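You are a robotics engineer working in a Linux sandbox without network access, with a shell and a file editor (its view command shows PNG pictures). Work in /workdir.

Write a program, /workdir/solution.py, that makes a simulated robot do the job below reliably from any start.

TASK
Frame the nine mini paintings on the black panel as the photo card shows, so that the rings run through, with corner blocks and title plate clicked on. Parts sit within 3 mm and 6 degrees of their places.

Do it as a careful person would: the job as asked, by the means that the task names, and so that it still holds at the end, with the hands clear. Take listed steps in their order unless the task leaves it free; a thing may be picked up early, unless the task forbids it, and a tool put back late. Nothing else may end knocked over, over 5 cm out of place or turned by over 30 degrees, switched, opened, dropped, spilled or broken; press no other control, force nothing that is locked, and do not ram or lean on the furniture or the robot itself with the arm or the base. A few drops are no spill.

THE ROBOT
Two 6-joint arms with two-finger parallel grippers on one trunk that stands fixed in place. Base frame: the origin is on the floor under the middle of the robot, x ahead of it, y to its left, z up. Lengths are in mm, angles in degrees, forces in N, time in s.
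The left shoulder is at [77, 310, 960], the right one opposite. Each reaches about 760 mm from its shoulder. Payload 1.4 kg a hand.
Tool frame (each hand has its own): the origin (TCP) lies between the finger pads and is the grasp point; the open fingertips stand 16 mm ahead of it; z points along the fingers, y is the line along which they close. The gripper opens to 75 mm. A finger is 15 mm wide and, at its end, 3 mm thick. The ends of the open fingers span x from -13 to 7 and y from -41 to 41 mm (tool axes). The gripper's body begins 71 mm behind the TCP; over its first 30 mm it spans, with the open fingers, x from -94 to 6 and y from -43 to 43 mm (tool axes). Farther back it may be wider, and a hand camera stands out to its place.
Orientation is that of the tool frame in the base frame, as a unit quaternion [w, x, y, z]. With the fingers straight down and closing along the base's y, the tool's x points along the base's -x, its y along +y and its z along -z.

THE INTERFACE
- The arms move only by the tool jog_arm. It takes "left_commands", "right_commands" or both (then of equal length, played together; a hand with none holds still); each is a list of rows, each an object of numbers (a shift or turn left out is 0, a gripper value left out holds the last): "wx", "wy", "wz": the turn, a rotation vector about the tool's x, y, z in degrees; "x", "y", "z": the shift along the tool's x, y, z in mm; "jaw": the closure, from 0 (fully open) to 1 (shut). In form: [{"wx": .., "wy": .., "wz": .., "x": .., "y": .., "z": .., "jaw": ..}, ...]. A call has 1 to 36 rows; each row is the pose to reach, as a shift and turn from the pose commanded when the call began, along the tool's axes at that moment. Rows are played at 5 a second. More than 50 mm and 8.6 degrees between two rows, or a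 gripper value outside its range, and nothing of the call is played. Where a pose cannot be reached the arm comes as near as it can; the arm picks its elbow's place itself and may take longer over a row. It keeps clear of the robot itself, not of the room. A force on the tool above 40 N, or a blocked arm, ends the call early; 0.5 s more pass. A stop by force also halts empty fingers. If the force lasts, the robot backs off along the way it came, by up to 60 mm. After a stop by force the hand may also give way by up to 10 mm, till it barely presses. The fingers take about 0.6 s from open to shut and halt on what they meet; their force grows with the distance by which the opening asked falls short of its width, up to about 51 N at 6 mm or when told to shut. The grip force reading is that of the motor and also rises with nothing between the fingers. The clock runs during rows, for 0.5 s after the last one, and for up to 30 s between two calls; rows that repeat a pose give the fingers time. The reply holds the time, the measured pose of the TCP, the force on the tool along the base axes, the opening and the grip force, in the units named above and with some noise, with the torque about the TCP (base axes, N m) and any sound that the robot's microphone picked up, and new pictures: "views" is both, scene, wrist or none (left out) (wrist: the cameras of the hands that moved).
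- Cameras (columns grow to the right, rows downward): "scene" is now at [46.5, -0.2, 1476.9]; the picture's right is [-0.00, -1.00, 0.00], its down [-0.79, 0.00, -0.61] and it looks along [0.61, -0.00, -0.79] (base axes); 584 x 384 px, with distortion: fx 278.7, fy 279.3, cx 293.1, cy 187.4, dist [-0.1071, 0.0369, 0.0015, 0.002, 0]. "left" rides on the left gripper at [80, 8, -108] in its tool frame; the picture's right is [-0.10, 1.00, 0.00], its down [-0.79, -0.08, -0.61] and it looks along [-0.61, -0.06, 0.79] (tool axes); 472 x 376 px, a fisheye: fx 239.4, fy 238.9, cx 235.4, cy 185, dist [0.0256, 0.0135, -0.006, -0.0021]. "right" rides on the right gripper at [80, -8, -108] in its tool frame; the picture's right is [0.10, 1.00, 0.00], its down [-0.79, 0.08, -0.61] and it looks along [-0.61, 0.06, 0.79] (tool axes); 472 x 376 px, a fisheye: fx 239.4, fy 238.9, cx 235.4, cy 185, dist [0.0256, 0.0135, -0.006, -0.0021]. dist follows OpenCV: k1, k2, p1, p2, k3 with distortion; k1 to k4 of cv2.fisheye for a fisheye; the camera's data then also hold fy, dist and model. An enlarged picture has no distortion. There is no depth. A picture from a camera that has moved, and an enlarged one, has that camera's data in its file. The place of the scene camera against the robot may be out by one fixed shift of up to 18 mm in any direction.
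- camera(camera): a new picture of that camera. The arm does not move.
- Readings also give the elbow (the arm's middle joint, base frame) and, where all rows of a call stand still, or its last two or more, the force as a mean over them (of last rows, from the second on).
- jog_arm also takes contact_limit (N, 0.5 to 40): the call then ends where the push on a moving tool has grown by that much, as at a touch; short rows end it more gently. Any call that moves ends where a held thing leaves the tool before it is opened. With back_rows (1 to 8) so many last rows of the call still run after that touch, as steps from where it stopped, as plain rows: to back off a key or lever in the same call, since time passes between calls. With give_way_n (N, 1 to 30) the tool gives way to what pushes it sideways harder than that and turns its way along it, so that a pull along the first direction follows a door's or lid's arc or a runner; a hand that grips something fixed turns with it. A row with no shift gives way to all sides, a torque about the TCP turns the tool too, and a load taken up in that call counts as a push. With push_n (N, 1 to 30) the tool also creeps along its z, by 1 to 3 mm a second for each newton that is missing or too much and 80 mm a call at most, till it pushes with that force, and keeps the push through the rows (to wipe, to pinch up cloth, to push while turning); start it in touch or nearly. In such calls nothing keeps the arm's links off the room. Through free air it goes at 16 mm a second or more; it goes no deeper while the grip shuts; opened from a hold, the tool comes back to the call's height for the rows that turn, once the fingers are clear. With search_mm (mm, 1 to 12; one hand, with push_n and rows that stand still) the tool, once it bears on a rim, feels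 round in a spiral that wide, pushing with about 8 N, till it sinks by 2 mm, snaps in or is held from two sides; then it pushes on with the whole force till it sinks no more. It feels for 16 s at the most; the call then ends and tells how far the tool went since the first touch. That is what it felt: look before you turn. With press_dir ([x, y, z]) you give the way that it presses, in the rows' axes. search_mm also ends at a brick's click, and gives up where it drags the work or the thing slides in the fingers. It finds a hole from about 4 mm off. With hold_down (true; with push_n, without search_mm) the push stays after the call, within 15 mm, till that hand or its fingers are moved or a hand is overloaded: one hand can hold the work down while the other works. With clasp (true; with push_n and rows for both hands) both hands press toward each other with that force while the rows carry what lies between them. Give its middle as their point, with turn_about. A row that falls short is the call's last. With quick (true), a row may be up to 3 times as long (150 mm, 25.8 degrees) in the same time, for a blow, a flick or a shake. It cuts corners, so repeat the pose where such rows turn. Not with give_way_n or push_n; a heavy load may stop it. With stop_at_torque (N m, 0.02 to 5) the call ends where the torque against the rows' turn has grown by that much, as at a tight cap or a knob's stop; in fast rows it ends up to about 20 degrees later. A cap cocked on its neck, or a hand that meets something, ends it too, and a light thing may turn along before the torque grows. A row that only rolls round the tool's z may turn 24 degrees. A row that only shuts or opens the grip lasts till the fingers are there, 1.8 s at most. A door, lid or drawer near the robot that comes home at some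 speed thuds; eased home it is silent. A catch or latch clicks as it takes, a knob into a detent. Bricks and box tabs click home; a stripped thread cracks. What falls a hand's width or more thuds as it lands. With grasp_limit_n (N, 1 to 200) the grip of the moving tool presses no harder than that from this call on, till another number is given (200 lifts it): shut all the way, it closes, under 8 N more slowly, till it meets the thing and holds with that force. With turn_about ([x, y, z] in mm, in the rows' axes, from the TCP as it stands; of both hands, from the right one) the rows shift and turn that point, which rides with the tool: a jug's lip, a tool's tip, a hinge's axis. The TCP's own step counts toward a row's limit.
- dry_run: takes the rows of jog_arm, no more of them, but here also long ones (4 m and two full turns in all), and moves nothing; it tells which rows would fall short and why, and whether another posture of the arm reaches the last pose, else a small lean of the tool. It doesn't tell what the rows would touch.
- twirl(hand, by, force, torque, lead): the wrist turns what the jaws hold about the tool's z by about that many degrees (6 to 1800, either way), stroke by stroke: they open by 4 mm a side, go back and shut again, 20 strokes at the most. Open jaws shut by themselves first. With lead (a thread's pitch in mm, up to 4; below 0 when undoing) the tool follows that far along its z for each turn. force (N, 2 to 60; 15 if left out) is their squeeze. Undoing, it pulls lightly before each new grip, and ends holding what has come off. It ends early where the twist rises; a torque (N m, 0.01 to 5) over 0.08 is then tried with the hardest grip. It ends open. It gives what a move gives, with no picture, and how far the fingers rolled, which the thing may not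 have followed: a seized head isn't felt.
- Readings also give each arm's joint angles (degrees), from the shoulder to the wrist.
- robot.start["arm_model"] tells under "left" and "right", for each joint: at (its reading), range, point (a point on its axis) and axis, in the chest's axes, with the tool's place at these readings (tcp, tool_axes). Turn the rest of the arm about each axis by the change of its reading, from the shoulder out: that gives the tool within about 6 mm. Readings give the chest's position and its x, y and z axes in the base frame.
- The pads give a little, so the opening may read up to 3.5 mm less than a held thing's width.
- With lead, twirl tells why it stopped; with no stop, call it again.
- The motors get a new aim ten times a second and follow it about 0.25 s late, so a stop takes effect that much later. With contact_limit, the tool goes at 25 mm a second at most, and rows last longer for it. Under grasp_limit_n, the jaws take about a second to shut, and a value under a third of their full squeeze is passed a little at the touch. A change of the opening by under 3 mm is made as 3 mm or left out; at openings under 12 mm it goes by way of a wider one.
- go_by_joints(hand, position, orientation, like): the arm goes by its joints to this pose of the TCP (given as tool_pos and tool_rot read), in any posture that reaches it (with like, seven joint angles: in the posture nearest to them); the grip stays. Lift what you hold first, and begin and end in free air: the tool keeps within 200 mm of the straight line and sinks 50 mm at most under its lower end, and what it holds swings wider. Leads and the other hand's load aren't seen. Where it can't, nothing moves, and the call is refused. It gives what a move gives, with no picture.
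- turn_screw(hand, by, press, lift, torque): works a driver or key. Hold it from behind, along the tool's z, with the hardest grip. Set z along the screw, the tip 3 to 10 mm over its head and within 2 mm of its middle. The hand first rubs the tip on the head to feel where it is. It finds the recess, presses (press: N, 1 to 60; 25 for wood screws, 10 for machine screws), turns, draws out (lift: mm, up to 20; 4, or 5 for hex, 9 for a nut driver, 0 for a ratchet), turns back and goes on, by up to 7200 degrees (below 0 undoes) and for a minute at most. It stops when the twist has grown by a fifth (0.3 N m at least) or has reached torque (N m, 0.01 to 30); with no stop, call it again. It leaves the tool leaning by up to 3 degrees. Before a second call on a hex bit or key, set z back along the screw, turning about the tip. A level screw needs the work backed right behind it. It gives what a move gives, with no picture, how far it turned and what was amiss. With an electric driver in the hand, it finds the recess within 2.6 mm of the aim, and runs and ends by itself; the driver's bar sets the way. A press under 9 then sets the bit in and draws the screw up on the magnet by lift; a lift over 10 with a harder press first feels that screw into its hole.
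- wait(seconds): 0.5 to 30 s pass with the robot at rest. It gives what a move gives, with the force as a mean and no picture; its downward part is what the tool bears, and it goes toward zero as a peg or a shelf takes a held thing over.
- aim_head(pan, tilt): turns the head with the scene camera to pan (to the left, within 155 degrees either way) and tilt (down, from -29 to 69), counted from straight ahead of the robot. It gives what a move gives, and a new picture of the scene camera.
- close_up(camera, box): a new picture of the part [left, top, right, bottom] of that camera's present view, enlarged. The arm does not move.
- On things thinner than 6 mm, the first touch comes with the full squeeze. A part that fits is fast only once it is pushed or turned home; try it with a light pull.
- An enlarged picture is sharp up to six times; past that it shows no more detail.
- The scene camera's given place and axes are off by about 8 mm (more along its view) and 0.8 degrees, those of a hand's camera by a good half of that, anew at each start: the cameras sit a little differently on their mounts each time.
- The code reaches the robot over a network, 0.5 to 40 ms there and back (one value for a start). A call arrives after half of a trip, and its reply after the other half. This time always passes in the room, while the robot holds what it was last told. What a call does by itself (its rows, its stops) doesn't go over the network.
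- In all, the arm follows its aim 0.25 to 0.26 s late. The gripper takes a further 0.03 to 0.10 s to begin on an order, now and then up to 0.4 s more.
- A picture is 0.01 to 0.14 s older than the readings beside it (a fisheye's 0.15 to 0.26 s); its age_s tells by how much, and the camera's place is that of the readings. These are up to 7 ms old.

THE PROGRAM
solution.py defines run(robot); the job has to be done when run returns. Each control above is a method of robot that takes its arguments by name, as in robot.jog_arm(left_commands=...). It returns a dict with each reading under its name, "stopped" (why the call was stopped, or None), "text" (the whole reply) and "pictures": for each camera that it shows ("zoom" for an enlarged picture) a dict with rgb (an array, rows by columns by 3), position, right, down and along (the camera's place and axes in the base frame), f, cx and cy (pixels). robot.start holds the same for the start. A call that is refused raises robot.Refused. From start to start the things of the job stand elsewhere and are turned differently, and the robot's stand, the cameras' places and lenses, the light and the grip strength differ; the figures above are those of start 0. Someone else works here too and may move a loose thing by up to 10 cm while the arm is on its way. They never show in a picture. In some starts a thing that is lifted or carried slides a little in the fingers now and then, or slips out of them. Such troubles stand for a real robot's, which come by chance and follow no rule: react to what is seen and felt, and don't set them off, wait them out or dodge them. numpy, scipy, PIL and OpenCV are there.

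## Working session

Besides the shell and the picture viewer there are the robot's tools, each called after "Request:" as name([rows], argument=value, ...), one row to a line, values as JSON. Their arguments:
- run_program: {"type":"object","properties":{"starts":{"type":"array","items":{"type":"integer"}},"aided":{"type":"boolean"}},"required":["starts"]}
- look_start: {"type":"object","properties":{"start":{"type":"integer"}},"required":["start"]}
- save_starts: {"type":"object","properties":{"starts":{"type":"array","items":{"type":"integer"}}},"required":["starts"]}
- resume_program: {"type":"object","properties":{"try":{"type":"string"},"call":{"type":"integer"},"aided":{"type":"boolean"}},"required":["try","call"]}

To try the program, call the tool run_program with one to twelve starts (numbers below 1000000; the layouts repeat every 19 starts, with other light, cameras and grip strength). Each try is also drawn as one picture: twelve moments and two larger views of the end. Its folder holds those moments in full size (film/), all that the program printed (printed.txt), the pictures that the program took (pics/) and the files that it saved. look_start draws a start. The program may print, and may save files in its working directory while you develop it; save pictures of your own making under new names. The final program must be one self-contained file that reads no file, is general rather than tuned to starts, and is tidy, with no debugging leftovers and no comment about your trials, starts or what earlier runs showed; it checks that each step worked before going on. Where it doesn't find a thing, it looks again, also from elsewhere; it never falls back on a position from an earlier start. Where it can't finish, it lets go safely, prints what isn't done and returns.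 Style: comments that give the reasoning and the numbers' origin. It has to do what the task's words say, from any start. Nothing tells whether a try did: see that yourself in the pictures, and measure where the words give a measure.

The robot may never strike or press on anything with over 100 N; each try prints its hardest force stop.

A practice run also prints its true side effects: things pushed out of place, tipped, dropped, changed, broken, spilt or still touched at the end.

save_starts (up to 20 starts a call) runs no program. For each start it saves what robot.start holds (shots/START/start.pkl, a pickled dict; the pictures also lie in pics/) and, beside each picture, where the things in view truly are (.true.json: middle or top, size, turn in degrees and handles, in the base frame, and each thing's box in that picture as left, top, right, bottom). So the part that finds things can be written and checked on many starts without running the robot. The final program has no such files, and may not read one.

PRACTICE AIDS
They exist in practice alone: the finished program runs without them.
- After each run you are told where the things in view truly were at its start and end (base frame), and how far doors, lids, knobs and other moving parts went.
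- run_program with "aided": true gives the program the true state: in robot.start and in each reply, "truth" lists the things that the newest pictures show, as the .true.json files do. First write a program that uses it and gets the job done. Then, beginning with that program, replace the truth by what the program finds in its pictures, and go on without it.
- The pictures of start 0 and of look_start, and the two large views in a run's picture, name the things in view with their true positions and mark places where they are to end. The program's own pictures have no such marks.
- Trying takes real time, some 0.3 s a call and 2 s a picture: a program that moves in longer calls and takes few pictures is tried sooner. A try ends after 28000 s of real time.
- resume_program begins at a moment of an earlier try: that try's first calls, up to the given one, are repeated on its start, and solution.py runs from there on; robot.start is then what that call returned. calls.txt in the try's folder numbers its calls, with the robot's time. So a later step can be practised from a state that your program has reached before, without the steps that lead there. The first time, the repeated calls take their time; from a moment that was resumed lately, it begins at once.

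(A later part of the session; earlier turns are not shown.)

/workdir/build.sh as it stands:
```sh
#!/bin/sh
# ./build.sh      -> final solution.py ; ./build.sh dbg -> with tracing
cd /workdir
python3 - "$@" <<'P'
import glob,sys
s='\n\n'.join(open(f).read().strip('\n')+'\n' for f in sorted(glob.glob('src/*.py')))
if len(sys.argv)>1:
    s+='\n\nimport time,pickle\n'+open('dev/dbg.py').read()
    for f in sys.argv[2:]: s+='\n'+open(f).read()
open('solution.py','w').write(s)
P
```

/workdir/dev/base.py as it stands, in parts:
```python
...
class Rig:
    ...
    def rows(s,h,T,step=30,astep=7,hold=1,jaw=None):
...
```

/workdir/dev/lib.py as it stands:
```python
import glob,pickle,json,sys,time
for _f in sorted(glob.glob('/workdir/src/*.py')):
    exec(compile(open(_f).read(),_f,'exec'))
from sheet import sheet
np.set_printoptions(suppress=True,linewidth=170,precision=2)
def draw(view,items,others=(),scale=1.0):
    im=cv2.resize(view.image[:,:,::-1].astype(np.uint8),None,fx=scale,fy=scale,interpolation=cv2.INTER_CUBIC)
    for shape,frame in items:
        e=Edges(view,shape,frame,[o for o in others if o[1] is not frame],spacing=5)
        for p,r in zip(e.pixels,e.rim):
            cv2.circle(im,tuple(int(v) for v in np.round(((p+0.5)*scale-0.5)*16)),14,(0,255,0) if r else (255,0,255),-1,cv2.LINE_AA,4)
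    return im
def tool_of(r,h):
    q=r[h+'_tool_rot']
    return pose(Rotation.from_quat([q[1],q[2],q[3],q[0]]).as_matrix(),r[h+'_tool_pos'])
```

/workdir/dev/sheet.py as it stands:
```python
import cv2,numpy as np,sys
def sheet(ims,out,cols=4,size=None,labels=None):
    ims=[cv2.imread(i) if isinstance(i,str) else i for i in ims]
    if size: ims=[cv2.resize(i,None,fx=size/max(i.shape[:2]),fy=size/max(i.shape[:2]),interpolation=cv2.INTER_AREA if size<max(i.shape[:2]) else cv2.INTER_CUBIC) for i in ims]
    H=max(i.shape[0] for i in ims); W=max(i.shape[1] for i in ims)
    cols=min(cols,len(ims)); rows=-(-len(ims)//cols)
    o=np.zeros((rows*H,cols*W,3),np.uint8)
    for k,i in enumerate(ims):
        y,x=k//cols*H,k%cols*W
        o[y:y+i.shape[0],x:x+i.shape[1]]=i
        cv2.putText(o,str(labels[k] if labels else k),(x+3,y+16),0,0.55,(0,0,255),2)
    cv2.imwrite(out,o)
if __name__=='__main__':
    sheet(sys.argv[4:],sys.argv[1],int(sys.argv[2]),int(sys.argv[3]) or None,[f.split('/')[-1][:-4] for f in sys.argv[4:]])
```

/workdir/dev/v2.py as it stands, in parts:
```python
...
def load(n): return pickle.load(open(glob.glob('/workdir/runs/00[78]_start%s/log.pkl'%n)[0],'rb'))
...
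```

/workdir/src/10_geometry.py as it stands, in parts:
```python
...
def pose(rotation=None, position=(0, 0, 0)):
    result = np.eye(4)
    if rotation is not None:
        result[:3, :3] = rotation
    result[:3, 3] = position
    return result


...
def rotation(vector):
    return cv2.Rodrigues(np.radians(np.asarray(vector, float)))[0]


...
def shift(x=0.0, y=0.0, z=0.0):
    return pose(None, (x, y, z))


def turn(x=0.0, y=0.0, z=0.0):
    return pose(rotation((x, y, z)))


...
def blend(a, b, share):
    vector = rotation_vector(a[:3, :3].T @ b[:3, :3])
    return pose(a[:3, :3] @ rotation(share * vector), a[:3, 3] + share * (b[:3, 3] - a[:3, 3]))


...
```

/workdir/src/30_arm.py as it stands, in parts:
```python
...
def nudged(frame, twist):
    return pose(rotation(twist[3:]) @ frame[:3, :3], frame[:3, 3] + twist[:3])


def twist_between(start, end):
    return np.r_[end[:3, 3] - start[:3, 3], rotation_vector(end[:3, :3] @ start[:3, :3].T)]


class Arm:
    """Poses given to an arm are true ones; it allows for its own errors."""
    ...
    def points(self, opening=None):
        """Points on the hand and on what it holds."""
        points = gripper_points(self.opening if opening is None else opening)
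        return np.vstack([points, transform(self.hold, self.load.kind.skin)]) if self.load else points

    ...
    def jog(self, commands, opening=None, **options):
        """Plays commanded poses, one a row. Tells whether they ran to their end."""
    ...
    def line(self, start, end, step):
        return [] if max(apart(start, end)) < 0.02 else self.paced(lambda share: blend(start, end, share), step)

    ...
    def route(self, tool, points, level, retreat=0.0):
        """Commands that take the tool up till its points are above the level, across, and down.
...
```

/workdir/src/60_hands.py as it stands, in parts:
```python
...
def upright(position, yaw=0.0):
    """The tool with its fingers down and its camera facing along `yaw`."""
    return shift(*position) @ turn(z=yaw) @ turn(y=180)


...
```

```bash
cd /workdir && cat runs/010_start41/trace.txt | cut -c1-170 | sed -E 's/ +/ /g; s/-0\. /0 /g; s/-0\.\]/0]/g; s/ 0\. / 0 /g' | grep -v 'loc panel s0.[78].*thing' | head -330
```

```text
 11 7 survey 18 panel [542.1 -61.6 755.2] -89.8 edge [270.1 -61.6 743.6]
 14 16 mount left s0.89 n119/6 [-1.7 -2.7 7.6 0.2 0.5 -0.2]
 24 30 mount right s0.87 n117/6 [-11.5 1.8 15.7 0 0 0 ]
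 30 38 STEP painting 7 [323.4 -46.7 743.6] right cost 1.3 lean 5 seat 6 [-64. -64. 7.5] real 39
 33 41 loc pain s0.85 n176/1 arm [ 0 -0.2 0.1 0.4 -0.2 0 ] thing [ 0 0.4 0 -0.1 0.1 -0.4]
 36 43 loc pain s0.86 n180/1 arm [-0.1 0.1 0 0.1 -0.2 0 ] thing [ 0.4 -0.2 0 0 0.1 -0.2]
 37 44 lower short 0.3 F [-0.1 -0.9 0.7]
 38 47 shut 50 49.6
 41 49 load s0.84 n174/1 [ 0.3 0.3 -0.6 -0.3 0.1 0.3] w 49.6
 44 56 load s0.95 n92/1 [ 0.2 -0.2 0.1 0 -0.3 0 ] w 49.6
 44 56 seat [ 0.9 3.2 24.9 -0.3 -0.5 -0.1] F [-0.2 0.6 -0.7]
 47 58 load s0.95 n83/1 [-0.1 0 -0.1 0 -0.3 0 ] w 49.6
 47 58 seat [ 2.8 -0.6 9.5 -0.6 -0.2 0 ] F [ 1.9 1. -0.4]
 50 59 load s0.97 n83/1 [0 0 -0.2 0 -0.3 0 ] w 49.6
 50 59 seat [ 0.4 0.7 11.6 0 0.6 0.1] F [0. 1.4 0 ]
 53 61 load s0.96 n83/1 [ 0 0. 0.3 0 0.5 0 ] w 49.6
 53 61 seat [-1.1 0.1 12.6 0.3 -0.3 0.1] F [ 1.7 0.5 -0.3]
 56 63 load s0.97 n83/1 [ 0.1 0 0 0 0.1 0 ] w 49.6
 56 63 seat [-1.8 0.1 13.6 0.1 -0.3 -0.1] F [-0.4 -0.7 0.7]
 59 65 load s0.92 n85/1 [-0.1 0 -1.3 0 -1.9 0 ] w 49.6
 59 65 seat [ 0.8 -1.9 11.1 -0.1 1.8 -0.1] F [ 1.1 1. -0.8]
 62 67 load s0.98 n85/1 [ 0 0. 0.7 0 0.9 0 ] w 49.6
 62 67 seat [ 0.5 2.7 13.6 0 -0.5 -0.2] F [-0.1 -0.7 -0.6]
 65 68 load s0.95 n85/1 [ 0.1 0 0.4 0 0.7 0 ] w 49.6
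 65 68 seat [ 1.4 -1.3 9.6 -0.3 -1. -0.1] F [ 1.8 1.9 -0.8]
 66 70 lower short 2.2 F [1.6 1.9 1.5]
 68 71 load s0.96 n77/1 [0 0 0 0 -0.2 0 ] w 49.6
 68 71 seat [-0.1 -0.2 1.4 0.2 -0.1 0.3] F [0.9 1.4 1.2]
 72 75 INSPECT painting 7 s0.96 n98/3 (array([-0.2, 0.2, 1. , 1.1, -0.3, 0.2]), 0.9621591058027519)
 79 84 lower short 0.0 F [-1.9 -0.8 1.8]
 80 85 shut 41.4 41.8
 91 99 survey 18 panel [475.5 -57.5 755.2] -90.0 edge [270.1 -61.6 743.6]
 98 109 lower short 2.1 F [-0.7 -0.7 0.3]
 99 111 shut 41.4 41.8
 110 122 survey 18 panel [452.2 -54.4 755.2] -90.5 edge [270.1 -61.6 743.6]
 117 134 lower short 0.2 F [0.6 1.2 2.9]
 118 136 shut 41.4 41.8
 129 148 survey 18 panel [438.4 -50.6 755.2] -89.5 edge [270.1 -61.6 743.6]
 129 148 STEP title plate [ 309.2 -253.4 752.5] right cost 1.2 lean 0 seat 0 [ 0 -145. 0.] real 181
 132 154 loc titl s0.78 n115/3 arm [-1.1 1. 2.4 0.1 0 0 ] thing [ 0.3 -2. -3. -5.5 0.7 -0.4]
 135 155 loc titl s0.88 n132/3 arm [-0.2 0.7 1. 0.1 0 0 ] thing [ 0 -1.4 1.2 1.7 0.1 0 ]
 138 157 loc titl s0.89 n134/3 arm [ 0 0. 0.1 0 0 0 ] thing [0 -0.1 -0.2 -0.2 0.1 -0.1]
 139 159 ! ["stopped in row 5 (right hand): the force on the tool changed by as much as was asked; the commanded pose now lies on the row's line, as far along as t"]
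 140 160 ! ["stopped in row 1 (right hand): the force on the tool changed by as much as was asked; the commanded pose now lies on the row's line, as far along as t"]
 140 160 lower short 3.6 F [-0.3 -0.1 0.7]
 148 164 survey 18 panel [438.4 -50.6 755.2] -89.5 edge [270.1 -61.6 743.6]
 148 164 STEP painting 8 [398.4 185.6 752.6] left cost 1.2 lean 0 seat 7 [ 0 -64. 7.5] real 199
 151 171 loc pain s0.82 n176/4 arm [ 2.2 -0.5 0.7 0 0.4 0 ] thing [-1.8 0.5 0 0 -0.2 -1. ]
 154 173 loc pain s0.80 n181/1 arm [-0.1 0.1 0.1 0 -0.6 0 ] thing [ 0.2 -0.1 0 0 0.3 -0.1]
 155 174 lower short 0.8 F [-0.7 0.4 0.3]
 156 177 shut 50 49.6
 159 179 load s0.80 n170/1 [ 0.3 0.2 0.2 -0.1 1.1 0.2] w 49.6
 162 183 load s0.84 n103/1 [ 0.2 0 -0.8 0 -0.5 0 ] w 49.6
 162 183 seat [-2.9 -0.3 32.9 0.3 0.5 -0.3] F [ 0.1 -0.7 -0.2]
 165 186 load s0.88 n90/1 [-0.4 0 0.6 0 -1.8 0.1] w 49.6
 165 186 seat [ 0.3 0.6 12.2 2. 0.1 0 ] F [-0.3 0.7 -0.1]
 166 187 lower short 1.8 F [1.5 0.6 2.4]
 168 188 load s0.89 n84/1 [-0.1 0 0 0. -0.4 0 ] w 49.6
 168 188 seat [ 0.4 -0.3 0.9 0.6 0.1 0.1] F [ 0.3 -0.5 2.1]
 172 192 INSPECT painting 8 s0.84 n108/3 (array([-0.1, -0.4, 0.6, -0.1, -1.1, 0 ]), 0.8365892486208528)
 172 192 STEP rail [ 488.6 -387.1 752.6] right cost 1.4 lean 0 seat 2 [ 0 -111. 0.] real 231
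 176 201 loc rail s0.83 n115/1 arm [-0.1 1.1 1.9 0 0.2 0 ] thing [ 0.4 -2.3 -0.2 0 -0.1 0 ]
 179 203 loc rail s0.81 n114/1 arm [ 0 0.2 0.2 0 0 0 ] thing [ 0 -0.6 0 0 0. 0.2]
 180 204 lower short 0.1 F [ 1. 0.4 -0.5]
 181 206 shut 20 19.6
 184 209 load s0.86 n66/1 [ 0.3 -0.2 0.9 0 0.2 0.1] w 19.6
 187 214 load s0.96 n66/1 [-0.2 0.2 -0.5 0 -0.4 -0.1] w 19.6
 187 214 seat [ 1.4 -2.6 39.5 0.1 -0.3 0.2] F [ 0.3 0.1 -1.1]
 190 216 load s0.97 n63/1 [ 0 0. -0.2 0 0. 0 ] w 19.6
 190 216 seat [-0.6 1.1 15.8 0.2 -0.4 0.2] F [-0.2 1.2 0.2]
 193 218 load s0.97 n63/1 [ 0 0 0 0 0.1 0 ] w 19.6
 193 218 loc panel s0.68 n437/4 arm [ 0.1 -0.1 -0.3 -0.1 0.1 0 ] thing [0 0 0. 0 0 0]
 193 218 seat [ 1. 0.4 13.4 0.1 -0.1 -0.2] F [ 0.2 1.5 -1. ]
 196 220 load s0.97 n63/1 [0 0 -0.1 0 0 0 ] w 19.6
 196 220 loc panel s0.69 n434/1 arm [ 0.1 -0.1 0 -0.1 0 0 ] thing [0 0 0. 0 0 0]
 196 220 seat [ 0.5 0 14. 0 0.2 0.2] F [ 0.8 -0.2 0 ]
 197 222 lower short 2.1 F [-0.1 0.6 -0.5]
 199 223 load s0.97 n62/1 [0 0 -0.1 0 0 0 ] w 19.6
 199 223 loc panel s0.65 n412/4 arm [-0.1 0.4 -0.2 0 0.2 0 ] thing [ 0.1 -0.2 0 0. 0 0 ]
 199 223 seat [ 0.2 -0.1 1.2 -0.3 0.3 0.1] F [0.3 0.9 0.6]
 203 226 INSPECT rail s0.97 n116/3 (array([-0.1, -0.5, -0.3, 0.5, -0.1, 0 ]), 0.9676327195264772)
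 203 226 STEP rail [ 490.3 -337.2 752.6] right cost 1.4 lean 0 seat 3 [111. 0 0.] real 274
 206 231 loc rail s0.82 n108/1 arm [-0.5 0.3 1.5 0 -0.1 0 ] thing [ 1.1 -1. -0.1 0 0. 0.2]
 209 233 loc rail s0.84 n116/1 arm [0.1 0.1 0.3 0 0.1 0 ] thing [-0.3 -0.1 -0.1 0 -0.1 0 ]
 210 235 lower short -0.1 F [-0.9 0.5 -0.4]
 211 237 shut 20 19.6
 214 239 load s0.90 n65/1 [-0.2 0.2 -0.8 0 0.1 0 ] w 19.6
 217 243 load s0.94 n66/1 [-0.2 -0.2 1. 0 0.6 0.2] w 19.6
 217 243 seat [ 3.1 -0.8 43.5 -0.3 -0.1 -0.3] F [-0.2 -0.9 -0.9]
 220 245 load s0.91 n66/1 [-0.2 -0.1 -0.6 0 -0.6 0.1] w 19.6
 220 245 seat [-2.1 0 15. 0.1 0.9 0 ] F [ 0.4 0.5 -0.3]
 223 247 load s0.92 n63/1 [ 0.1 0 0.2 0 0.2 0 ] w 19.6
 223 247 seat [-1.2 0.4 14.3 0.2 -0.2 0.1] F [0.2 0 0. ]
 226 249 load s0.87 n63/1 [ 0.3 0 0.1 0 0.1 0 ] w 19.6
 226 249 seat [ 1.5 1.1 13. 0.3 -0.5 0.1] F [-0.1 0.5 -0.8]
 229 251 load s0.90 n63/1 [ 0 0. 0.1 0 0.1 0 ] w 19.6
 229 251 seat [ 1. 0.2 13.7 -0.1 -0.1 0.1] F [ 1. -0.2 -0.6]
 232 252 load s0.88 n67/1 [-0.5 0 -0.4 0 -0.4 0 ] w 19.6
 232 252 seat [-1.8 -0.5 15.9 -0.2 0.6 0 ] F [ 0.5 -0.4 -1. ]
 235 254 load s0.91 n63/1 [ 0.1 0 0.2 0 0.2 0 ] w 19.6
 235 254 seat [-0.7 -0.2 15.6 -0.1 0.1 0 ] F [ 0.7 -0.6 -0.9]
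 236 256 lower short 0.3 F [-0.7 -0.3 1.7]
 238 257 load s0.95 n62/1 [ 0.3 0.1 0 0. 0 0 ] w 19.6
 238 257 seat [ 0.6 0.3 -0.4 -0.1 0.1 0 ] F [-1.4 -0.7 -0.4]
 242 261 INSPECT rail s0.89 n116/3 (array([-0.2, 0 , -0.7, 0 , -0.7, 0.1]), 0.8895602422722056)
 242 261 STEP corner block [ 346.8 -525.3 743.5] right cost 0.0 lean 0 seat 3 [ 111. -111. 0.] real 316
 245 265 loc corn s0.88 n168/4 arm [-0.1 0.9 -1.8 0.8 -0.5 0 ] thing [ 0.2 -1.8 0.2 -0.4 0.3 0.1]
 248 267 loc corn s0.89 n177/1 arm [-0.1 -0.1 -0.2 0.2 -0.2 0 ] thing [ 0.2 0 0. -0.1 0.1 -0.1]
 249 269 lower short -0.2 F [-0.3 0.7 0.5]
 250 271 shut 34 33.2
 253 273 load s0.88 n179/1 [-0.8 0.5 -0.9 -0.5 -0.4 0.3] w 33.2
 256 280 load s0.75 n111/1 [ 0.1 0 -0.1 -0.1 -0.1 0 ] w 33.2
 256 280 seat [ 1.5 4.8 47.8 1.3 -0.4 -0.3] F [-0.3 -0.6 0.6]
 259 283 load s0.80 n101/1 [0 0 0. 0 -0.1 0 ] w 33.2
 259 283 loc panel s0.66 n228/4 arm [ 0 -0.7 0.9 -0.5 -0.2 0 ] thing [0 0.2 0 0 0 0 ]
 259 283 seat [ 4.9 4.8 16.2 0.1 0.5 0 ] F [-0.3 0.4 -0.2]
 262 285 load s0.78 n98/1 [0 0 0. 0 0 0.] w 33.2
 262 285 seat [-0.3 0.4 13.2 0.2 0 0.1] F [-1.2 0 0.8]
 265 287 load s0.82 n100/1 [0 0 0. 0 0 0.] w 33.2
 265 287 loc panel s0.69 n214/4 arm [-0.2 0.4 -0.1 -0.2 0 0.1] thing [ 0.2 -0.2 0 0. 0 0 ]
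 265 287 seat [ 0.9 0.2 14.7 -0.1 -0.1 0.1] F [ 1.5 -0.6 -1.1]
 266 288 lower short 0.5 F [-0.4 0.7 1.1]
 268 289 load s0.79 n95/1 [0 0 0. 0 0 0.] w 33.2
 268 289 loc panel s0.66 n198/4 arm [0 0.1 0.7 -0.2 -0.1 0 ] thing [0 0 0 0 0 0]
 268 289 seat [ 0 1.3 7.7 -0.2 0 0. ] F [0.5 0.8 0.8]
 274 296 loc panel s0.67 n343/4 arm [ 0.3 0.2 0.1 -0.3 0.2 0.1] thing [-0.1 -0.1 0 0 0 0 ]
 274 296 INSPECT corner block s0.64 n96/3 (array([ 0.1, 0.5, -0.5, -0.3, 0.9, 0.6]), 0.6380232544405692)
 276 299 ! ['heard: snap']
 279 301 loc panel s0.68 n244/4 arm [-0.3 0.6 -0.1 -0.7 0.1 0.2] thing [ 0.1 -0.2 0 0. 0 0 ]
 279 301 INSPECT corner block s0.61 n108/3 (array([0 , -0.6, 1.1, 0.1, 0 , 0.6]), 0.6097611928826425)
 279 301 STEP rail [ 493.8 -237.6 752.6] right cost 1.4 lean 0 seat 1 [-111. 0 0.] real 365
 282 306 loc rail s0.76 n118/1 arm [-0.1 0.3 1.6 0 0 0 ] thing [ 0.5 -1. -0.2 0 0 0.2]
 285 308 loc rail s0.76 n114/1 arm [0 0.1 0.5 0 0. 0 ] thing [ 0 -0.2 -0.1 0 0 0.1]
 286 310 lower short -0.8 F [-0.2 0.3 0.8]
 287 312 shut 20 19.6
 290 314 load s0.91 n64/1 [ 0.4 0.2 -0.3 0 0.4 0.1] w 19.6
 293 319 load s0.83 n63/1 [-0.2 0 0.1 0 0. 0 ] w 19.6
 293 319 seat [-0.1 0.9 39.9 0 0.6 -0.1] F [ 1.3 0.9 -1.3]
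 296 321 load s0.93 n62/1 [0 0 0 0 -0.2 0 ] w 19.6
 296 321 seat [-1.8 -0.6 16.5 0.2 0.4 0 ] F [-1.6 -1. -1. ]
 299 323 load s0.91 n61/1 [-0.2 0.1 -0.4 0 -0.5 -0.1] w 19.6
 299 323 seat [ 0.1 0.4 13.1 0 0.3 0.1] F [-0.6 0.6 -1.1]
 300 324 lower short 1.9 F [0.9 1.2 0.3]
 302 325 load s0.92 n59/1 [ 0.4 -0.3 1. 0 1. 0.2] w 19.6
 302 325 seat [ 0.2 -0.1 -0.1 -0.3 -0.9 -0.4] F [ 0.2 0.1 -0.1]
 306 329 INSPECT rail s0.86 n112/3 (array([-0.4, 0 , -3.1, -0.1, 1.2, -0.2]), 0.86378117788067)
 306 329 STEP corner block [ 529.5 -535.3 743.6] right cost 0.0 lean 0 seat 2 [-111. -111. 0.] real 398
 309 334 loc corn s0.88 n169/1 arm [-0.1 0.4 -0.5 0.2 0.1 0 ] thing [ 0.4 -1.1 0 -0.1 0 0.4]
 312 336 loc corn s0.89 n179/1 arm [ 0.2 0.3 -0.2 0 0 0. ] thing [-0.5 -1.1 0 0. 0 -0.3]
 315 338 loc corn s0.90 n181/1 arm [0 0 -0.7 0 0 0 ] thing [ 0.1 -0.2 0.2 0 0 0.1]
 316 340 lower short 1.4 F [-1.2 0.8 0.3]
 317 342 shut 34 33.2
 320 344 load s0.89 n176/1 [-0.1 0.3 -0.7 -0.2 0 0 ] w 33.2
 323 351 load s0.79 n99/1 [0 0 0.2 0 0.1 0 ] w 33.2
 323 351 seat [ 4.4 4.8 43.2 0 0.2 0.5] F [ 0.8 -0.9 0.1]
 326 353 load s0.76 n91/1 [-2. -0.2 1.3 0 -2.1 0 ] w 33.2
 326 353 seat [ 4.6 3.2 14.6 0 -2. -0.3] F [ 0 -0.4 0 ]
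 329 355 load s0.59 n96/6 [ 0.2 0 -0.1 0 0.1 0 ] w 33.2
 329 355 seat [ 1.4 1. 14.4 0.1 0.1 -0.4] F [ 0.1 0 -0.2]
 332 357 load s0.58 n94/6 [-0.5 -0.1 0.3 0 -0.5 0 ] w 33.2
 332 357 seat [ 1.5 0.4 12.7 -0.3 -0.8 0 ] F [0.6 1.7 0.1]
 335 359 load s0.69 n88/6 [-2.5 0 1.7 0 -2.5 0 ] w 33.2
 335 359 seat [ 4.1 -0.3 13.9 -0.3 -2.8 0 ] F [-0.7 -0.7 -0.4]
 338 361 load s0.69 n93/6 [ 1.1 -0.2 -0.6 0.1 1.2 0 ] w 33.2
 338 361 seat [ 2.8 -0.8 15.1 0 0.5 0 ] F [-1. -0.2 0.3]
 341 363 load s0.68 n90/6 [-1.6 0 0.9 0 -1.7 0 ] w 33.2
 341 363 seat [ 4.4 -0.3 12.2 -0.3 -1.8 0 ] F [ 1.2 2.6 -0.1]
 344 365 load s0.70 n92/6 [ 0.8 0 -0.4 0 0.9 0 ] w 33.2
 344 365 seat [ 3.4 0 15.2 0.2 0 0.1] F [-0.6 0.7 -0.5]
 347 367 load s0.76 n91/1 [-0.3 0 0.2 0 -0.3 0 ] w 33.2
 347 367 seat [ 3.8 0 13. 0.1 -0.5 0 ] F [0. 4. 0.2]
 348 368 lower short 2.6 F [-1.6 1.8 1.1]
 350 369 load s0.69 n87/6 [-2.4 -0.2 1.3 0 -2.7 0 ] w 33.2
 350 369 seat [ 6.3 -0.6 7.9 -0.1 -3.3 0 ] F [-0.4 2.1 1.2]
 356 375 INSPECT corner block s0.74 n84/3 (array([-0.2, -0.1, 1.7, 0.5, 0.3, -3.1]), 0.7388377713512663)
 358 378 ! ['heard: snap']
 361 380 INSPECT corner block s0.77 n99/3 (array([ 0.1, 0.1, 0.4, 0.6, 0.4, -3.1]), 0.7701972759415321)
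 361 380 STEP painting 5 [377.2 309.7 752.5] left cost 2.1 lean 10 seat 4 [0. 0 7.5] real 479
 365 391 loc pain s0.75 n173/4 arm [ 1.8 -1.6 -0.6 -0.5 0.3 0 ] thing [-1.5 3.5 0 0.2 -0.1 -0.4]
 368 393 loc pain s0.73 n176/1 arm [ 0.1 -0.1 0.1 -0.2 0.1 0 ] thing [-0.1 0.3 0 0.1 -0.1 0.2]
 369 394 lower short 0.3 F [-0.8 1.3 0.4]
 370 397 shut 50 49.6
 373 399 load s0.74 n172/1 [-0.3 0.2 -0.2 -0.2 0 0.1] w 49.6
 376 404 load s0.86 n98/1 [ 0.3 0 -0.4 0 -0.1 0.1] w 49.6
 376 404 loc panel s0.68 n1022/4 arm [-0.3 2.3 -0.8 -0.3 0.2 0 ] thing [ 0 -0.4 0 0. 0 0 ]
 376 404 seat [-5.3 1.9 36.3 -0.1 0.1 0.3] F [-0.6 1.6 -0.4]
 379 407 load s0.91 n83/1 [ 0.2 0 -0.2 0 0. 0 ] w 49.6
 379 407 loc panel s0.66 n939/4 arm [ 0.8 0.8 -0.9 0 0 0.1] thing [-0.3 -0.3 0 0. 0 0 ]
 379 407 seat [-0.6 0.2 9.8 -0.2 0.2 -0.1] F [1.1 0.2 0.1]
 380 409 ! ["stopped in row 4 (left hand): the force on the tool changed by as much as was asked; the commanded pose now lies on the row's line, as far along as th"]
 381 409 lower short 1.0 F [-0.1 0.6 2.5]
 383 410 load s0.96 n77/1 [-0.1 0 -0.2 0 -0.6 0 ] w 49.6
 383 410 loc panel s0.67 n891/4 arm [ 0.4 0.2 0.7 -0.2 0 0 ] thing [-0.2 -0.1 0 0 0. 0 ]
 383 410 seat [ 0.1 0.5 0.9 0.1 -0.6 -0.2] F [-0.5 1.1 3.7]
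 387 414 loc panel s0.68 n987/4 arm [-0.5 0.9 -0.4 0.2 0 -0.1] thing [ 0.2 -0.3 0 0 0 0. ]
 387 414 INSPECT painting 5 s0.97 n96/3 (array([ 0.2, 0.5, 1.3, -0.7, -0.2, -0.3]), 0.9665328417494776)
 387 414 STEP rail [ 552.9 -437.7 752.6] right cost 2.1 lean 10 seat 0 [ 0 111. 0.] real 519
 391 425 loc rail s0.79 n120/3 arm [-0.2 0.4 0.4 0 0. 0 ] thing [ 0.7 -1.3 -1.1 -0.8 0 -0.1]
 394 427 loc rail s0.77 n121/3 arm [0 -0.2 0.1 0 0 0 ] thing [0 1. 0.7 1.2 0.5 0.2]
 397 429 loc rail s0.75 n120/3 arm [ 0 0.2 -0.1 0 0. 0 ] thing [0 -0.9 0.9 -0.4 0 -0.1]
 398 430 lower short 2.8 F [0. 0 0.]
 399 432 shut 20 19.2
 402 434 load s0.86 n81/1 [0.7 0 0. 0 0.2 0.2] w 19.2
 405 440 load s0.89 n79/1 [ 0.1 -0.1 0.2 0 0 0.1] w 19.2
 405 440 loc panel s0.66 n732/4 arm [-1.5 -1.7 0.8 -0.1 0 0.1] thing [ 0.3 0.3 0 0 0 0. ]
 405 440 seat [-2.9 -1.6 46.3 -0.2 0.3 -0.4] F [ 0.3 0.2 -1.1]
 408 442 load s0.88 n77/1 [0 -0.1 -0.1 0 -0.1 0.1] w 19.2
 408 442 seat [-2.2 0.8 12.8 -0.2 -0.1 -0.1] F [ 0.9 0.5 -0.5]
 411 444 load s0.87 n76/1 [0 -0.1 -0.1 0 0. 0 ] w 19.2
 411 444 loc panel s0.68 n671/4 arm [-0.1 0 -0.1 0 0 0.1] thing [ 0 0. 0 0. 0 0]
 411 444 seat [ 0.2 0 14.6 0.1 0 0 ] F [ 0.8 -0.4 -0.9]
 412 446 lower short 1.4 F [-3.2 -1. 0 ]
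 414 447 load s0.91 n74/1 [ 0 0. 0.7 0 -0.5 0 ] w 19.2
 414 447 loc panel s0.69 n595/1 arm [ 0.1 -0.1 0.3 -0.1 0 0 ] thing [0 0.1 0 0 0. 0 ]
 414 447 seat [ 0.3 -0.2 0.3 0.1 -0.3 0 ] F [-1.9 -1. -0.6]
 418 450 loc panel s0.69 n674/1 arm [-0.6 -0.2 0 0 0 0.2] thing [ 0.2 0.1 0 0 0 0 ]
 418 450 INSPECT rail s0.96 n111/3 (array([ 0.2, 0.3, 0.5, 0.3, 0 , 0 ]), 0.9560193000749586)
 418 450 STEP corner block [ 302.5 -402. 752.6] right cost 0.0 lean 0 seat 0 [111. 111. 0.] real 558
 421 455 loc corn s0.85 n171/12 arm [ 0 0.7 -0.3 0.1 0 0 ] thing [-0.3 -2.2 0.5 -0.3 -0.3 0.5]
 424 457 loc corn s0.86 n176/3 arm [-0.1 -0.1 0 0 0 0 ] thing [ 0.3 0.3 0.1 0 -0.1 0.1]
 425 458 lower short 1.5 F [-0.2 0.3 -0.1]
 426 461 shut 34 33.2
 429 462 load s0.85 n178/1 [ 0.1 0.2 -0.3 -0.1 -0.2 0.1] w 33.2
 432 469 load s0.81 n105/1 [-0.1 0 0.2 0 0 0 ] w 33.2
 432 469 seat [ 3.2 5.7 46.9 1.2 -0.3 0.2] F [ 0.5 -0.4 -0.4]
 435 472 load s0.79 n93/1 [-1.1 0.1 0.6 0 -1.4 0 ] w 33.2
 435 472 seat [ 4.5 2.8 13.7 0.2 -1.5 0 ] F [-0.1 -0.6 0 ]
 438 473 load s0.67 n97/6 [ 0.7 0 -0.4 0 0.7 0 ] w 33.2
 438 473 seat [ 0.1 0.5 13.9 0.1 0.5 0 ] F [-0.4 -0.1 -0.7]
 439 475 lower short 3.3 F [ 0.5 -1. 4.8]
 441 476 load s0.60 n94/6 [ 0.2 0 -0.1 0 0.3 0 ] w 33.2
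 441 476 seat [0 0.4 10.6 0.1 0.7 0 ] F [ 1.1 -0.5 4. ]
 445 478 load s0.72 n93/1 [-1.4 0.2 0.9 -0.1 -1.6 0 ] w 33.2
 445 478 seat [ 3.5 5.4 16.2 0.4 -1.7 0.1] F [-0.9 -0.3 -0.1]
 448 480 load s0.72 n89/1 [-2.2 0.5 1.4 -0.1 -2.2 0 ] w 33.2
 448 480 seat [ 5.4 -0.2 11.4 0 -2.7 -0.3] F [ 0.7 0 -0.2]
 451 482 load s0.73 n92/1 [-0.3 0.3 0.2 -0.1 -0.3 0 ] w 33.2
 451 482 seat [ 3.4 0.8 14.6 -0.1 -0.9 -0.2] F [ 0.5 0.4 -0.5]
 454 484 load s0.72 n93/1 [-0.2 0.1 0 0 -0.3 0 ] w 33.2
 454 484 seat [ 3.5 0.7 13.9 0.3 -0.6 0 ] F [-1.2 -0.9 -0.3]
 457 486 load s0.72 n93/1 [ 0.1 0 0 0 0.1 0 ] w 33.2
 457 486 seat [ 3.5 0.8 14.2 0.2 -0.5 0 ] F [-1.6 -1.2 0 ]
 460 488 load s0.73 n93/1 [-0.3 0 0.2 0 -0.3 0 ] w 33.2
 460 488 seat [ 3.7 0.7 13.5 -0.3 -0.7 -0.1] F [ 2.3 -2.7 0.4]
 463 490 load s0.72 n93/1 [ 0 0 -0.1 0 0 0 ] w 33.2
 463 490 seat [ 3.6 0.6 14.1 0 -0.8 -0.2] F [-0.7 -2.4 -0.7]
 466 492 load s0.71 n92/1 [-0.2 0 0.1 0 -0.1 0 ] w 33.2
 466 492 seat [ 3.7 0.7 13.5 0.1 -0.7 0 ] F [ 0 -4. -0.4]
 467 493 lower short 3.2 F [-0.6 -5.7 2.2]
 469 494 load s0.67 n88/6 [-2. 0.2 0.6 -0.1 -2.7 0.1] w 33.2
 469 494 seat [ 5.3 1.1 9.5 -0.1 -3.1 -0.3] F [-0.9 -5.5 2.1]
 473 496 load s0.68 n94/6 [ 1.2 0 -0.3 0 1.6 -0.1] w 33.2
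 473 496 loc panel s0.69 n302/1 arm [-0.3 0 -0.4 -0.1 0 0. ] thing [ 0.1 0 0 0. 0 0 ]
 473 496 seat [ 3.4 1.3 14.3 -0.5 1.2 0.2] F [-1.4 -4.3 -0.8]
 476 498 load s0.70 n93/1 [-0.3 0 0.1 0 -0.4 0 ] w 33.2
 476 498 seat [ 3.8 0.8 14.7 0.2 -0.6 -0.1] F [ 1.3 -4.7 0.3]
 479 500 load s0.73 n93/1 [-0.1 0.1 0.2 0 -0.1 0 ] w 33.2
 479 500 seat [ 3.8 0.6 14.5 0.3 -0.5 -0.4] F [ 0.8 -5.6 -0.6]
 482 502 load s0.74 n96/1 [ 0.5 -0.1 -0.3 0 0.6 -0.1] w 33.2
 482 502 loc panel s0.68 n283/4 arm [-0.4 -2.2 0.3 -0.2 -0.2 -0.3] thing [ 0.1 1.2 0 0 0. 0.3]
 482 502 seat [ 2.9 0.5 16.6 0.1 1. -0.6] F [ 1. -5.5 0.1]
 485 504 load s0.74 n95/1 [-0.3 0 0.1 0 -0.4 0 ] w 33.2
 485 504 loc panel s0.68 n289/4 arm [-0.2 -1.9 0.5 -0.1 -0.2 -0.4] thing [0 1. 0 0 0. 0.3]
 485 504 seat [ 3.4 0.5 15.8 0.2 -0.3 -0.5] F [-1.5 -4.6 0.2]
 488 506 load s0.73 n92/1 [-0.2 0 0.1 0 -0.3 0 ] w 33.2
 488 506 seat [ 3.8 0.7 13.7 0.2 -0.5 -0.3] F [-0.8 -4.8 0.7]
 491 508 load s0.73 n93/1 [ 0 0 -0.1 0 0 0 ] w 33.2
 491 508 seat [ 3.5 0.7 13.6 0 -0.3 -0.6] F [ 0.3 -5. 1.1]
 494 510 load s0.73 n95/1 [ 0.3 0 -0.1 0 0.3 0 ] w 33.2
 494 510 seat [ 3. 0.8 15.2 0 0.5 -0.5] F [-1. -3. -0.5]
 495 512 ! ["stopped in row 3 (right hand): the force on the tool changed by as much as was asked; the commanded pose now lies on the row's line, as far along as t"]
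 496 512 lower short 3.6 F [ 1.4 -2.7 6.9]
 498 514 load s0.73 n92/1 [ 0.2 -0.1 -0.3 0 0.1 0 ] w 33.2
 498 514 seat [ 3.3 0.6 12.1 0.3 0.6 -0.9] F [ 1.6 -1.5 7.7]
 502 516 load s0.75 n98/1 [ 1.7 -0.4 -1. 0 1.8 0 ] w 33.2
 502 516 seat [ 1.9 1.3 16.8 0.3 1.9 -0.1] F [-1.4 -0.9 -0.7]
 505 518 load s0.62 n95/6 [ 0.9 -0.2 -0.6 0 1. 0 ] w 33.2
 505 518 seat [ 1.2 0.2 13.3 -0.1 0.9 0.2] F [ 1.4 -0.7 -0.3]
 506 519 lower short 2.4 F [ 1.9 -0.9 3.4]
 508 520 load s0.62 n97/6 [ 1.4 -0.4 -1. 0.1 1.4 0 ] w 33.2
 508 520 seat [-0.1 0 10.3 -0.2 1.6 0.2] F [ 1.5 -1.2 3.5]
 510 527 END real 713
```

```bash
cd /workdir && cat > dev/a1.py <<'E'
from lib import *
L=pickle.load(open(sys.argv[1]+'/log.pkl','rb')); lo,hi=int(sys.argv[2]),int(sys.argv[3])
np.set_printoptions(precision=1)
last=None
for i,e in enumerate(L['log']):
    r=e['reply']
    if 'left_tool_pos' not in r: continue
    if lo<=i+1<=hi:
        if e['name']=='jog_arm':
            h='left' if 'left_commands' in e['args'] else 'right'; rows=e['args'][h+'_commands']; w=rows[-1]; T0=tool_of(last,h)
            D=T0@pose(rotation([w['wx'],w['wy'],w['wz']]),[w['x'],w['y'],w['z']])
            print(i+1,'jog',len(rows),{k:v for k,v in e['args'].items() if 'commands' not in k and k!='press_dir'},'asked',twist_between(T0,D),'got',twist_between(T0,tool_of(r,h)),'F',r[h+'_wrist_force'],r[h+'_grip_width'],'STOP' if r['stopped'] else '')
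        elif e['name']=='wait': print(i+1,'   wait',twist_between(tool_of(last,h),tool_of(r,h))[:3],tool_of(r,h)[:3,3],'F',r[h+'_wrist_force'])
    elif e['name']=='jog_arm': h='left' if 'left_commands' in e['args'] else 'right'
    last=r
E
cd dev; python3 a1.py ../runs/010_start41 45 70 | sed -E 's/ +/ /g'; python3 a1.py ../runs/010_start41 79 84| sed -E 's/ +/ /g';python3 a1.py ../runs/010_start41 98 103| sed -E 's/ +/ /g'; python3 a1.py ../runs/010_start41 270 278| sed -E 's/ +/ /g'
```

```text
45 jog 2 {} asked [ -3.4 0.7 -13. 0.5 -0.3 0.1] got [ -4.6 0.1 -14.9 0.1 0.1 0.1] F [1.5, 1.8, 3.1] 49.6 
46 wait [-0.1 -0.1 -0.1] [453.2 -18.1 788. ] F [1.9, 1.0, -0.4]
48 jog 1 {} asked [ 0.4 2.7 2.3 0.1 -0.6 0. ] got [ 0.8 2.6 2. 0.4 -0.6 0.1] F [2.2, 0.5, -0.6] 49.6 
49 wait [-0.1 0. 0. ] [453.9 -15.5 790. ] F [0.0, 1.4, 0.0]
51 jog 1 {} asked [-0.7 0.5 0.3 -0.6 0. -0.1] got [-0.6 1.4 1.3 -0.5 -0.5 0.1] F [2.4, 2.0, -0.1] 49.6 
52 wait [-0.1 -0.1 -0.2] [453.2 -14.2 791.1] F [1.7, 0.5, -0.3]
54 jog 1 {} asked [ 0.1 -1.2 -0.7 0.3 0.3 -0.1] got [ 1.2 -0.5 0.8 0. 0.3 -0.4] F [0.2, -0.3, 0.1] 49.6 
55 wait [ 0. 0. -0.1] [454.4 -14.7 791.8] F [-0.4, -0.7, 0.7]
57 jog 1 {} asked [-0.1 -1.9 -1.7 0.3 0.1 0.1] got [-1.6 -3. -3.5 0.2 0.1 0. ] F [1.8, 1.1, -0.7] 49.6 
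58 wait [ 0. -0.1 0. ] [452.8 -17.8 788.3] F [1.1, 1.0, -0.8]
60 jog 1 {} asked [ 1.9 1.3 0.7 -1.8 -0. 0. ] got [ 3.1 2.4 2.8 -1.4 -0. 0.1] F [-0.8, 0.3, -0.4] 49.6 
61 wait [-0.1 0.2 -0.2] [455.8 -15.2 790.9] F [-0.1, -0.7, -0.6]
63 jog 1 {} asked [-2.7 0.4 -1.7 0.5 0. 0.2] got [-2.7 -1.5 -2.2 0.3 0.1 0.1] F [2.2, 1.0, 0.5] 49.6 
64 wait [-0.6 0.3 -0.3] [452.5 -16.4 788.4] F [1.8, 1.9, -0.8]
66 jog 4 {'contact_limit': 8} asked [ 1.2 1.1 -10.6 1. -0.3 0.1] got [ 1.2 0.8 -8.6 0.7 -0.4 0.1] F [1.6, 1.9, 1.5] 49.6 
67 wait [-0.1 -0.1 -0.2] [453.6 -15.7 779.6] F [0.9, 1.4, 1.2]
69 jog 3 {} asked [0. 0. 0. 0. 0. 0.] got [-0.4 0. -1.8 0.1 -0.1 -0. ] F [1.0, 1.3, 0.3] 56.6 
70 jog 4 {} asked [ 0. 0. 22. 0. -0. 0.] got [ 1.4 0.5 21.7 0.2 -0.2 -0. ] F [0.7, 0.7, -1.0] 56.6 
79 jog 6 {'contact_limit': 8} asked [ 0.8 -0.4 -21.8 -0.1 0.3 0.2] got [ 2.9 -1.2 -21.6 -0.2 0.2 0.2] F [-1.9, -0.8, 1.8] 53.6 
80 jog 3 {'grasp_limit_n': 40} asked [0. 0. 0. 0. 0. 0.] got [ 0.4 0.5 0.1 0.2 -0. -0.2] F [1.6, 1.1, 1.9] 41.8 
81 jog 26 {} asked [-122.3 1.6 -0.3 -0.2 0.3 0. ] got [-78.6 7.2 -0.6 0.2 -10.5 0.6] F [8.9, 0.5, 7.7] 42.0 
82 jog 5 {} asked [0. 0. 0. 0. 0. 0.] got [-0.4 0. -0.2 -0. -0. 0.1] F [9.1, -0.6, 6.4] 41.8 
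83 jog 3 {} asked [0. 0. 0. 0. 0. 0.] got [-35. -3.8 0.8 -0.1 8.5 -0.3] F [0.6, -0.3, 2.4] 48.8 
84 jog 4 {} asked [ 0.1 0.1 22. 0. -0. 0. ] got [-7. -4.5 20.2 -1.1 2.1 -0.1] F [-0.1, -0.5, 0.1] 48.8 
98 jog 5 {'contact_limit': 8} asked [ -0.5 0.2 -19.3 0.2 0.2 -0.1] got [ -1.5 -0.9 -17.1 0.5 0.4 -0. ] F [-0.7, -0.7, 0.3] 53.8 
99 jog 3 {'grasp_limit_n': 40} asked [0. 0. 0. 0. 0. 0.] got [ 1. 1.1 0.4 0.1 -0.2 -0. ] F [1.9, 1.8, 2.8] 41.8 
100 jog 13 {} asked [-55.8 0.5 -0.1 -0.1 0.2 0. ] got [-29.4 5.3 -2. -0.1 -6.2 0. ] F [6.0, 0.1, 0.9] 41.8 
101 jog 5 {} asked [0. 0. 0. 0. 0. 0.] got [-0.3 0. 0. 0. 0.1 0. ] F [7.5, -0.6, 2.4] 41.8 
102 jog 3 {} asked [0. 0. 0. 0. 0. 0.] got [-23.4 -3.2 1.5 -0.2 5.6 0.2] F [0.4, 0.5, 0.6] 48.8 
103 jog 4 {} asked [ 0.1 0.1 22. 0. -0. 0. ] got [-2. -1.9 20.5 -0.3 0.7 -0.3] F [0.6, -0.1, -0.3] 48.8 
270 jog 4 {} asked [ 0. 0. 22.2 0. -0. 0. ] got [ 1.1 1. 20.1 0.1 -0.1 -0. ] F [-0.5, -0.2, -1.0] 40.2 
271 jog 1 {} asked [-0.6 1.3 1.5 -0.4 -0. 0. ] got [-0.1 0.7 2.1 0.2 -0.2 0.1] F [1.2, 0.3, -0.4] 40.2 
272 jog 2 {'grasp_limit_n': 40} asked [0. 0. 0. 0. 0. 0.] got [-0.3 0.2 -0.1 -0.4 0.3 -0.1] F [0.5, 0.9, -0.1] 0.0 
273 wait [0. 0. 0.] [ 303.4 -180.8 814.2] F [0.1, 0.0, -0.1]
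275 jog 1 {} asked [-0.5 0.2 -7.6 -0.1 -0.3 -0.1] got [ 0.2 1. -6.3 0.2 -0.4 -0. ] F [0.7, -1.3, 0.0] 0.0 
276 jog 8 {'push_n': 26} asked [0. 0. 0. 0. 0. 0.] got [-1.7 -2.3 -8.1 -1.1 0. -0.2] F [-2.7, 3.1, 25.4] 0.0 
277 jog 2 {} asked [ 1.1 1.5 25.1 0.6 0.1 0.2] got [ 2.1 1.1 16.1 1.3 -0. 0.5] F [1.8, 1.2, -0.1] 38.0 
278 wait [ 0.2 -0.7 0.4] [ 304.2 -181.7 816.3] F [-0.2, 0.3, -0.7]
```

```bash
cd /workdir/runs/010_start41/ov && python3 ../../../dev/sheet.py ../../../view/a.png 4 380 0138_titl.jpg 0253_holdcorn.jpg 0265_holdcorn.jpg 0279_inspcorn.jpg 0429_holdcorn.jpg 0438_holdcorn.jpg 0441_holdcorn.jpg 0454_holdcorn.jpg 0441_panel.jpg 0199_panel.jpg 0306_insprail.jpg 0383_panel.jpg
```

```text
(no output)
```

View /workdir/view/a.png

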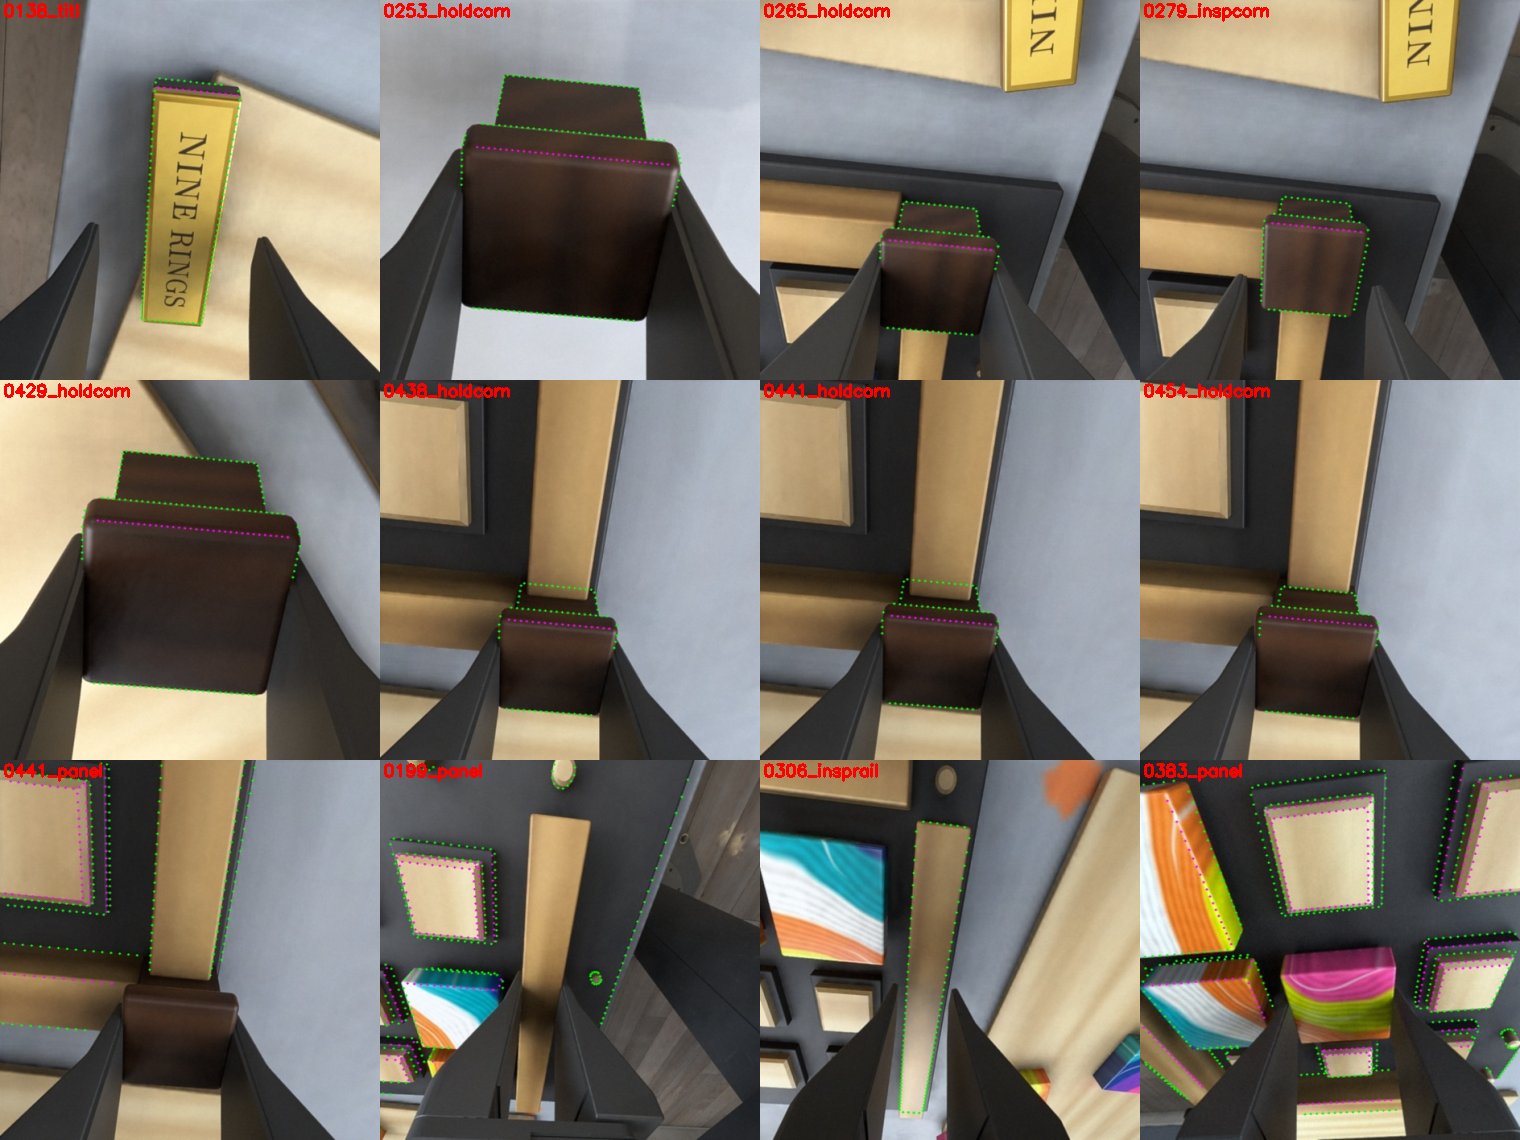

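```bash
cd /workdir && cat > dev/x1.py <<'E'
def _run(robot):
    rng=np.random.default_rng(0); out=[]
    for name,side in (('right',-1),('left',1)):
        a=Arm(robot,name)
        for P in (upright((400,side*100,880),0),upright((540,side*80,880),side*70)@turn(y=-15)):
            a.jog(a.route(P,a.points(),0)); C=a.command.copy()
            def rec(tag): out.append((name,tag,a.command.copy(),a.reading.copy()))
            for mode in ('one','slow','above','dither','down'):
                a.jog(a.line(a.command,C,10)); rec('start')
                for k in range(8):
                    T=nudged(C,np.r_[rng.normal(0,1.2,3),rng.normal(0,.3,3)]); S=a.command
                    if mode=='one': rows=[T]*2
                    elif mode=='slow': rows=[blend(S,T,(i+1)/6) for i in range(6)]
                    elif mode=='above': rows=[shift(z=h)@T for h in (4,8,8,6,4,2,1,0)]
                    elif mode=='down': rows=[shift(z=h)@T for h in (6,12,12,8,4,0)]
                    else: rows=[nudged(T,np.array([1,1,1,.25,.25,.25])*h) for h in (3,3,-2.2,-2.2,1.5,1.5,-.8,-.8,0)]
                    a.jog(rows); rec(mode)
        a.jog(a.route(upright((200,side*500,950),side*40),a.points(),0))
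    pickle.dump(out,open('x1.pkl','wb'))
E
./build.sh dbg dev/x1.py
```

```text
(no output)
```

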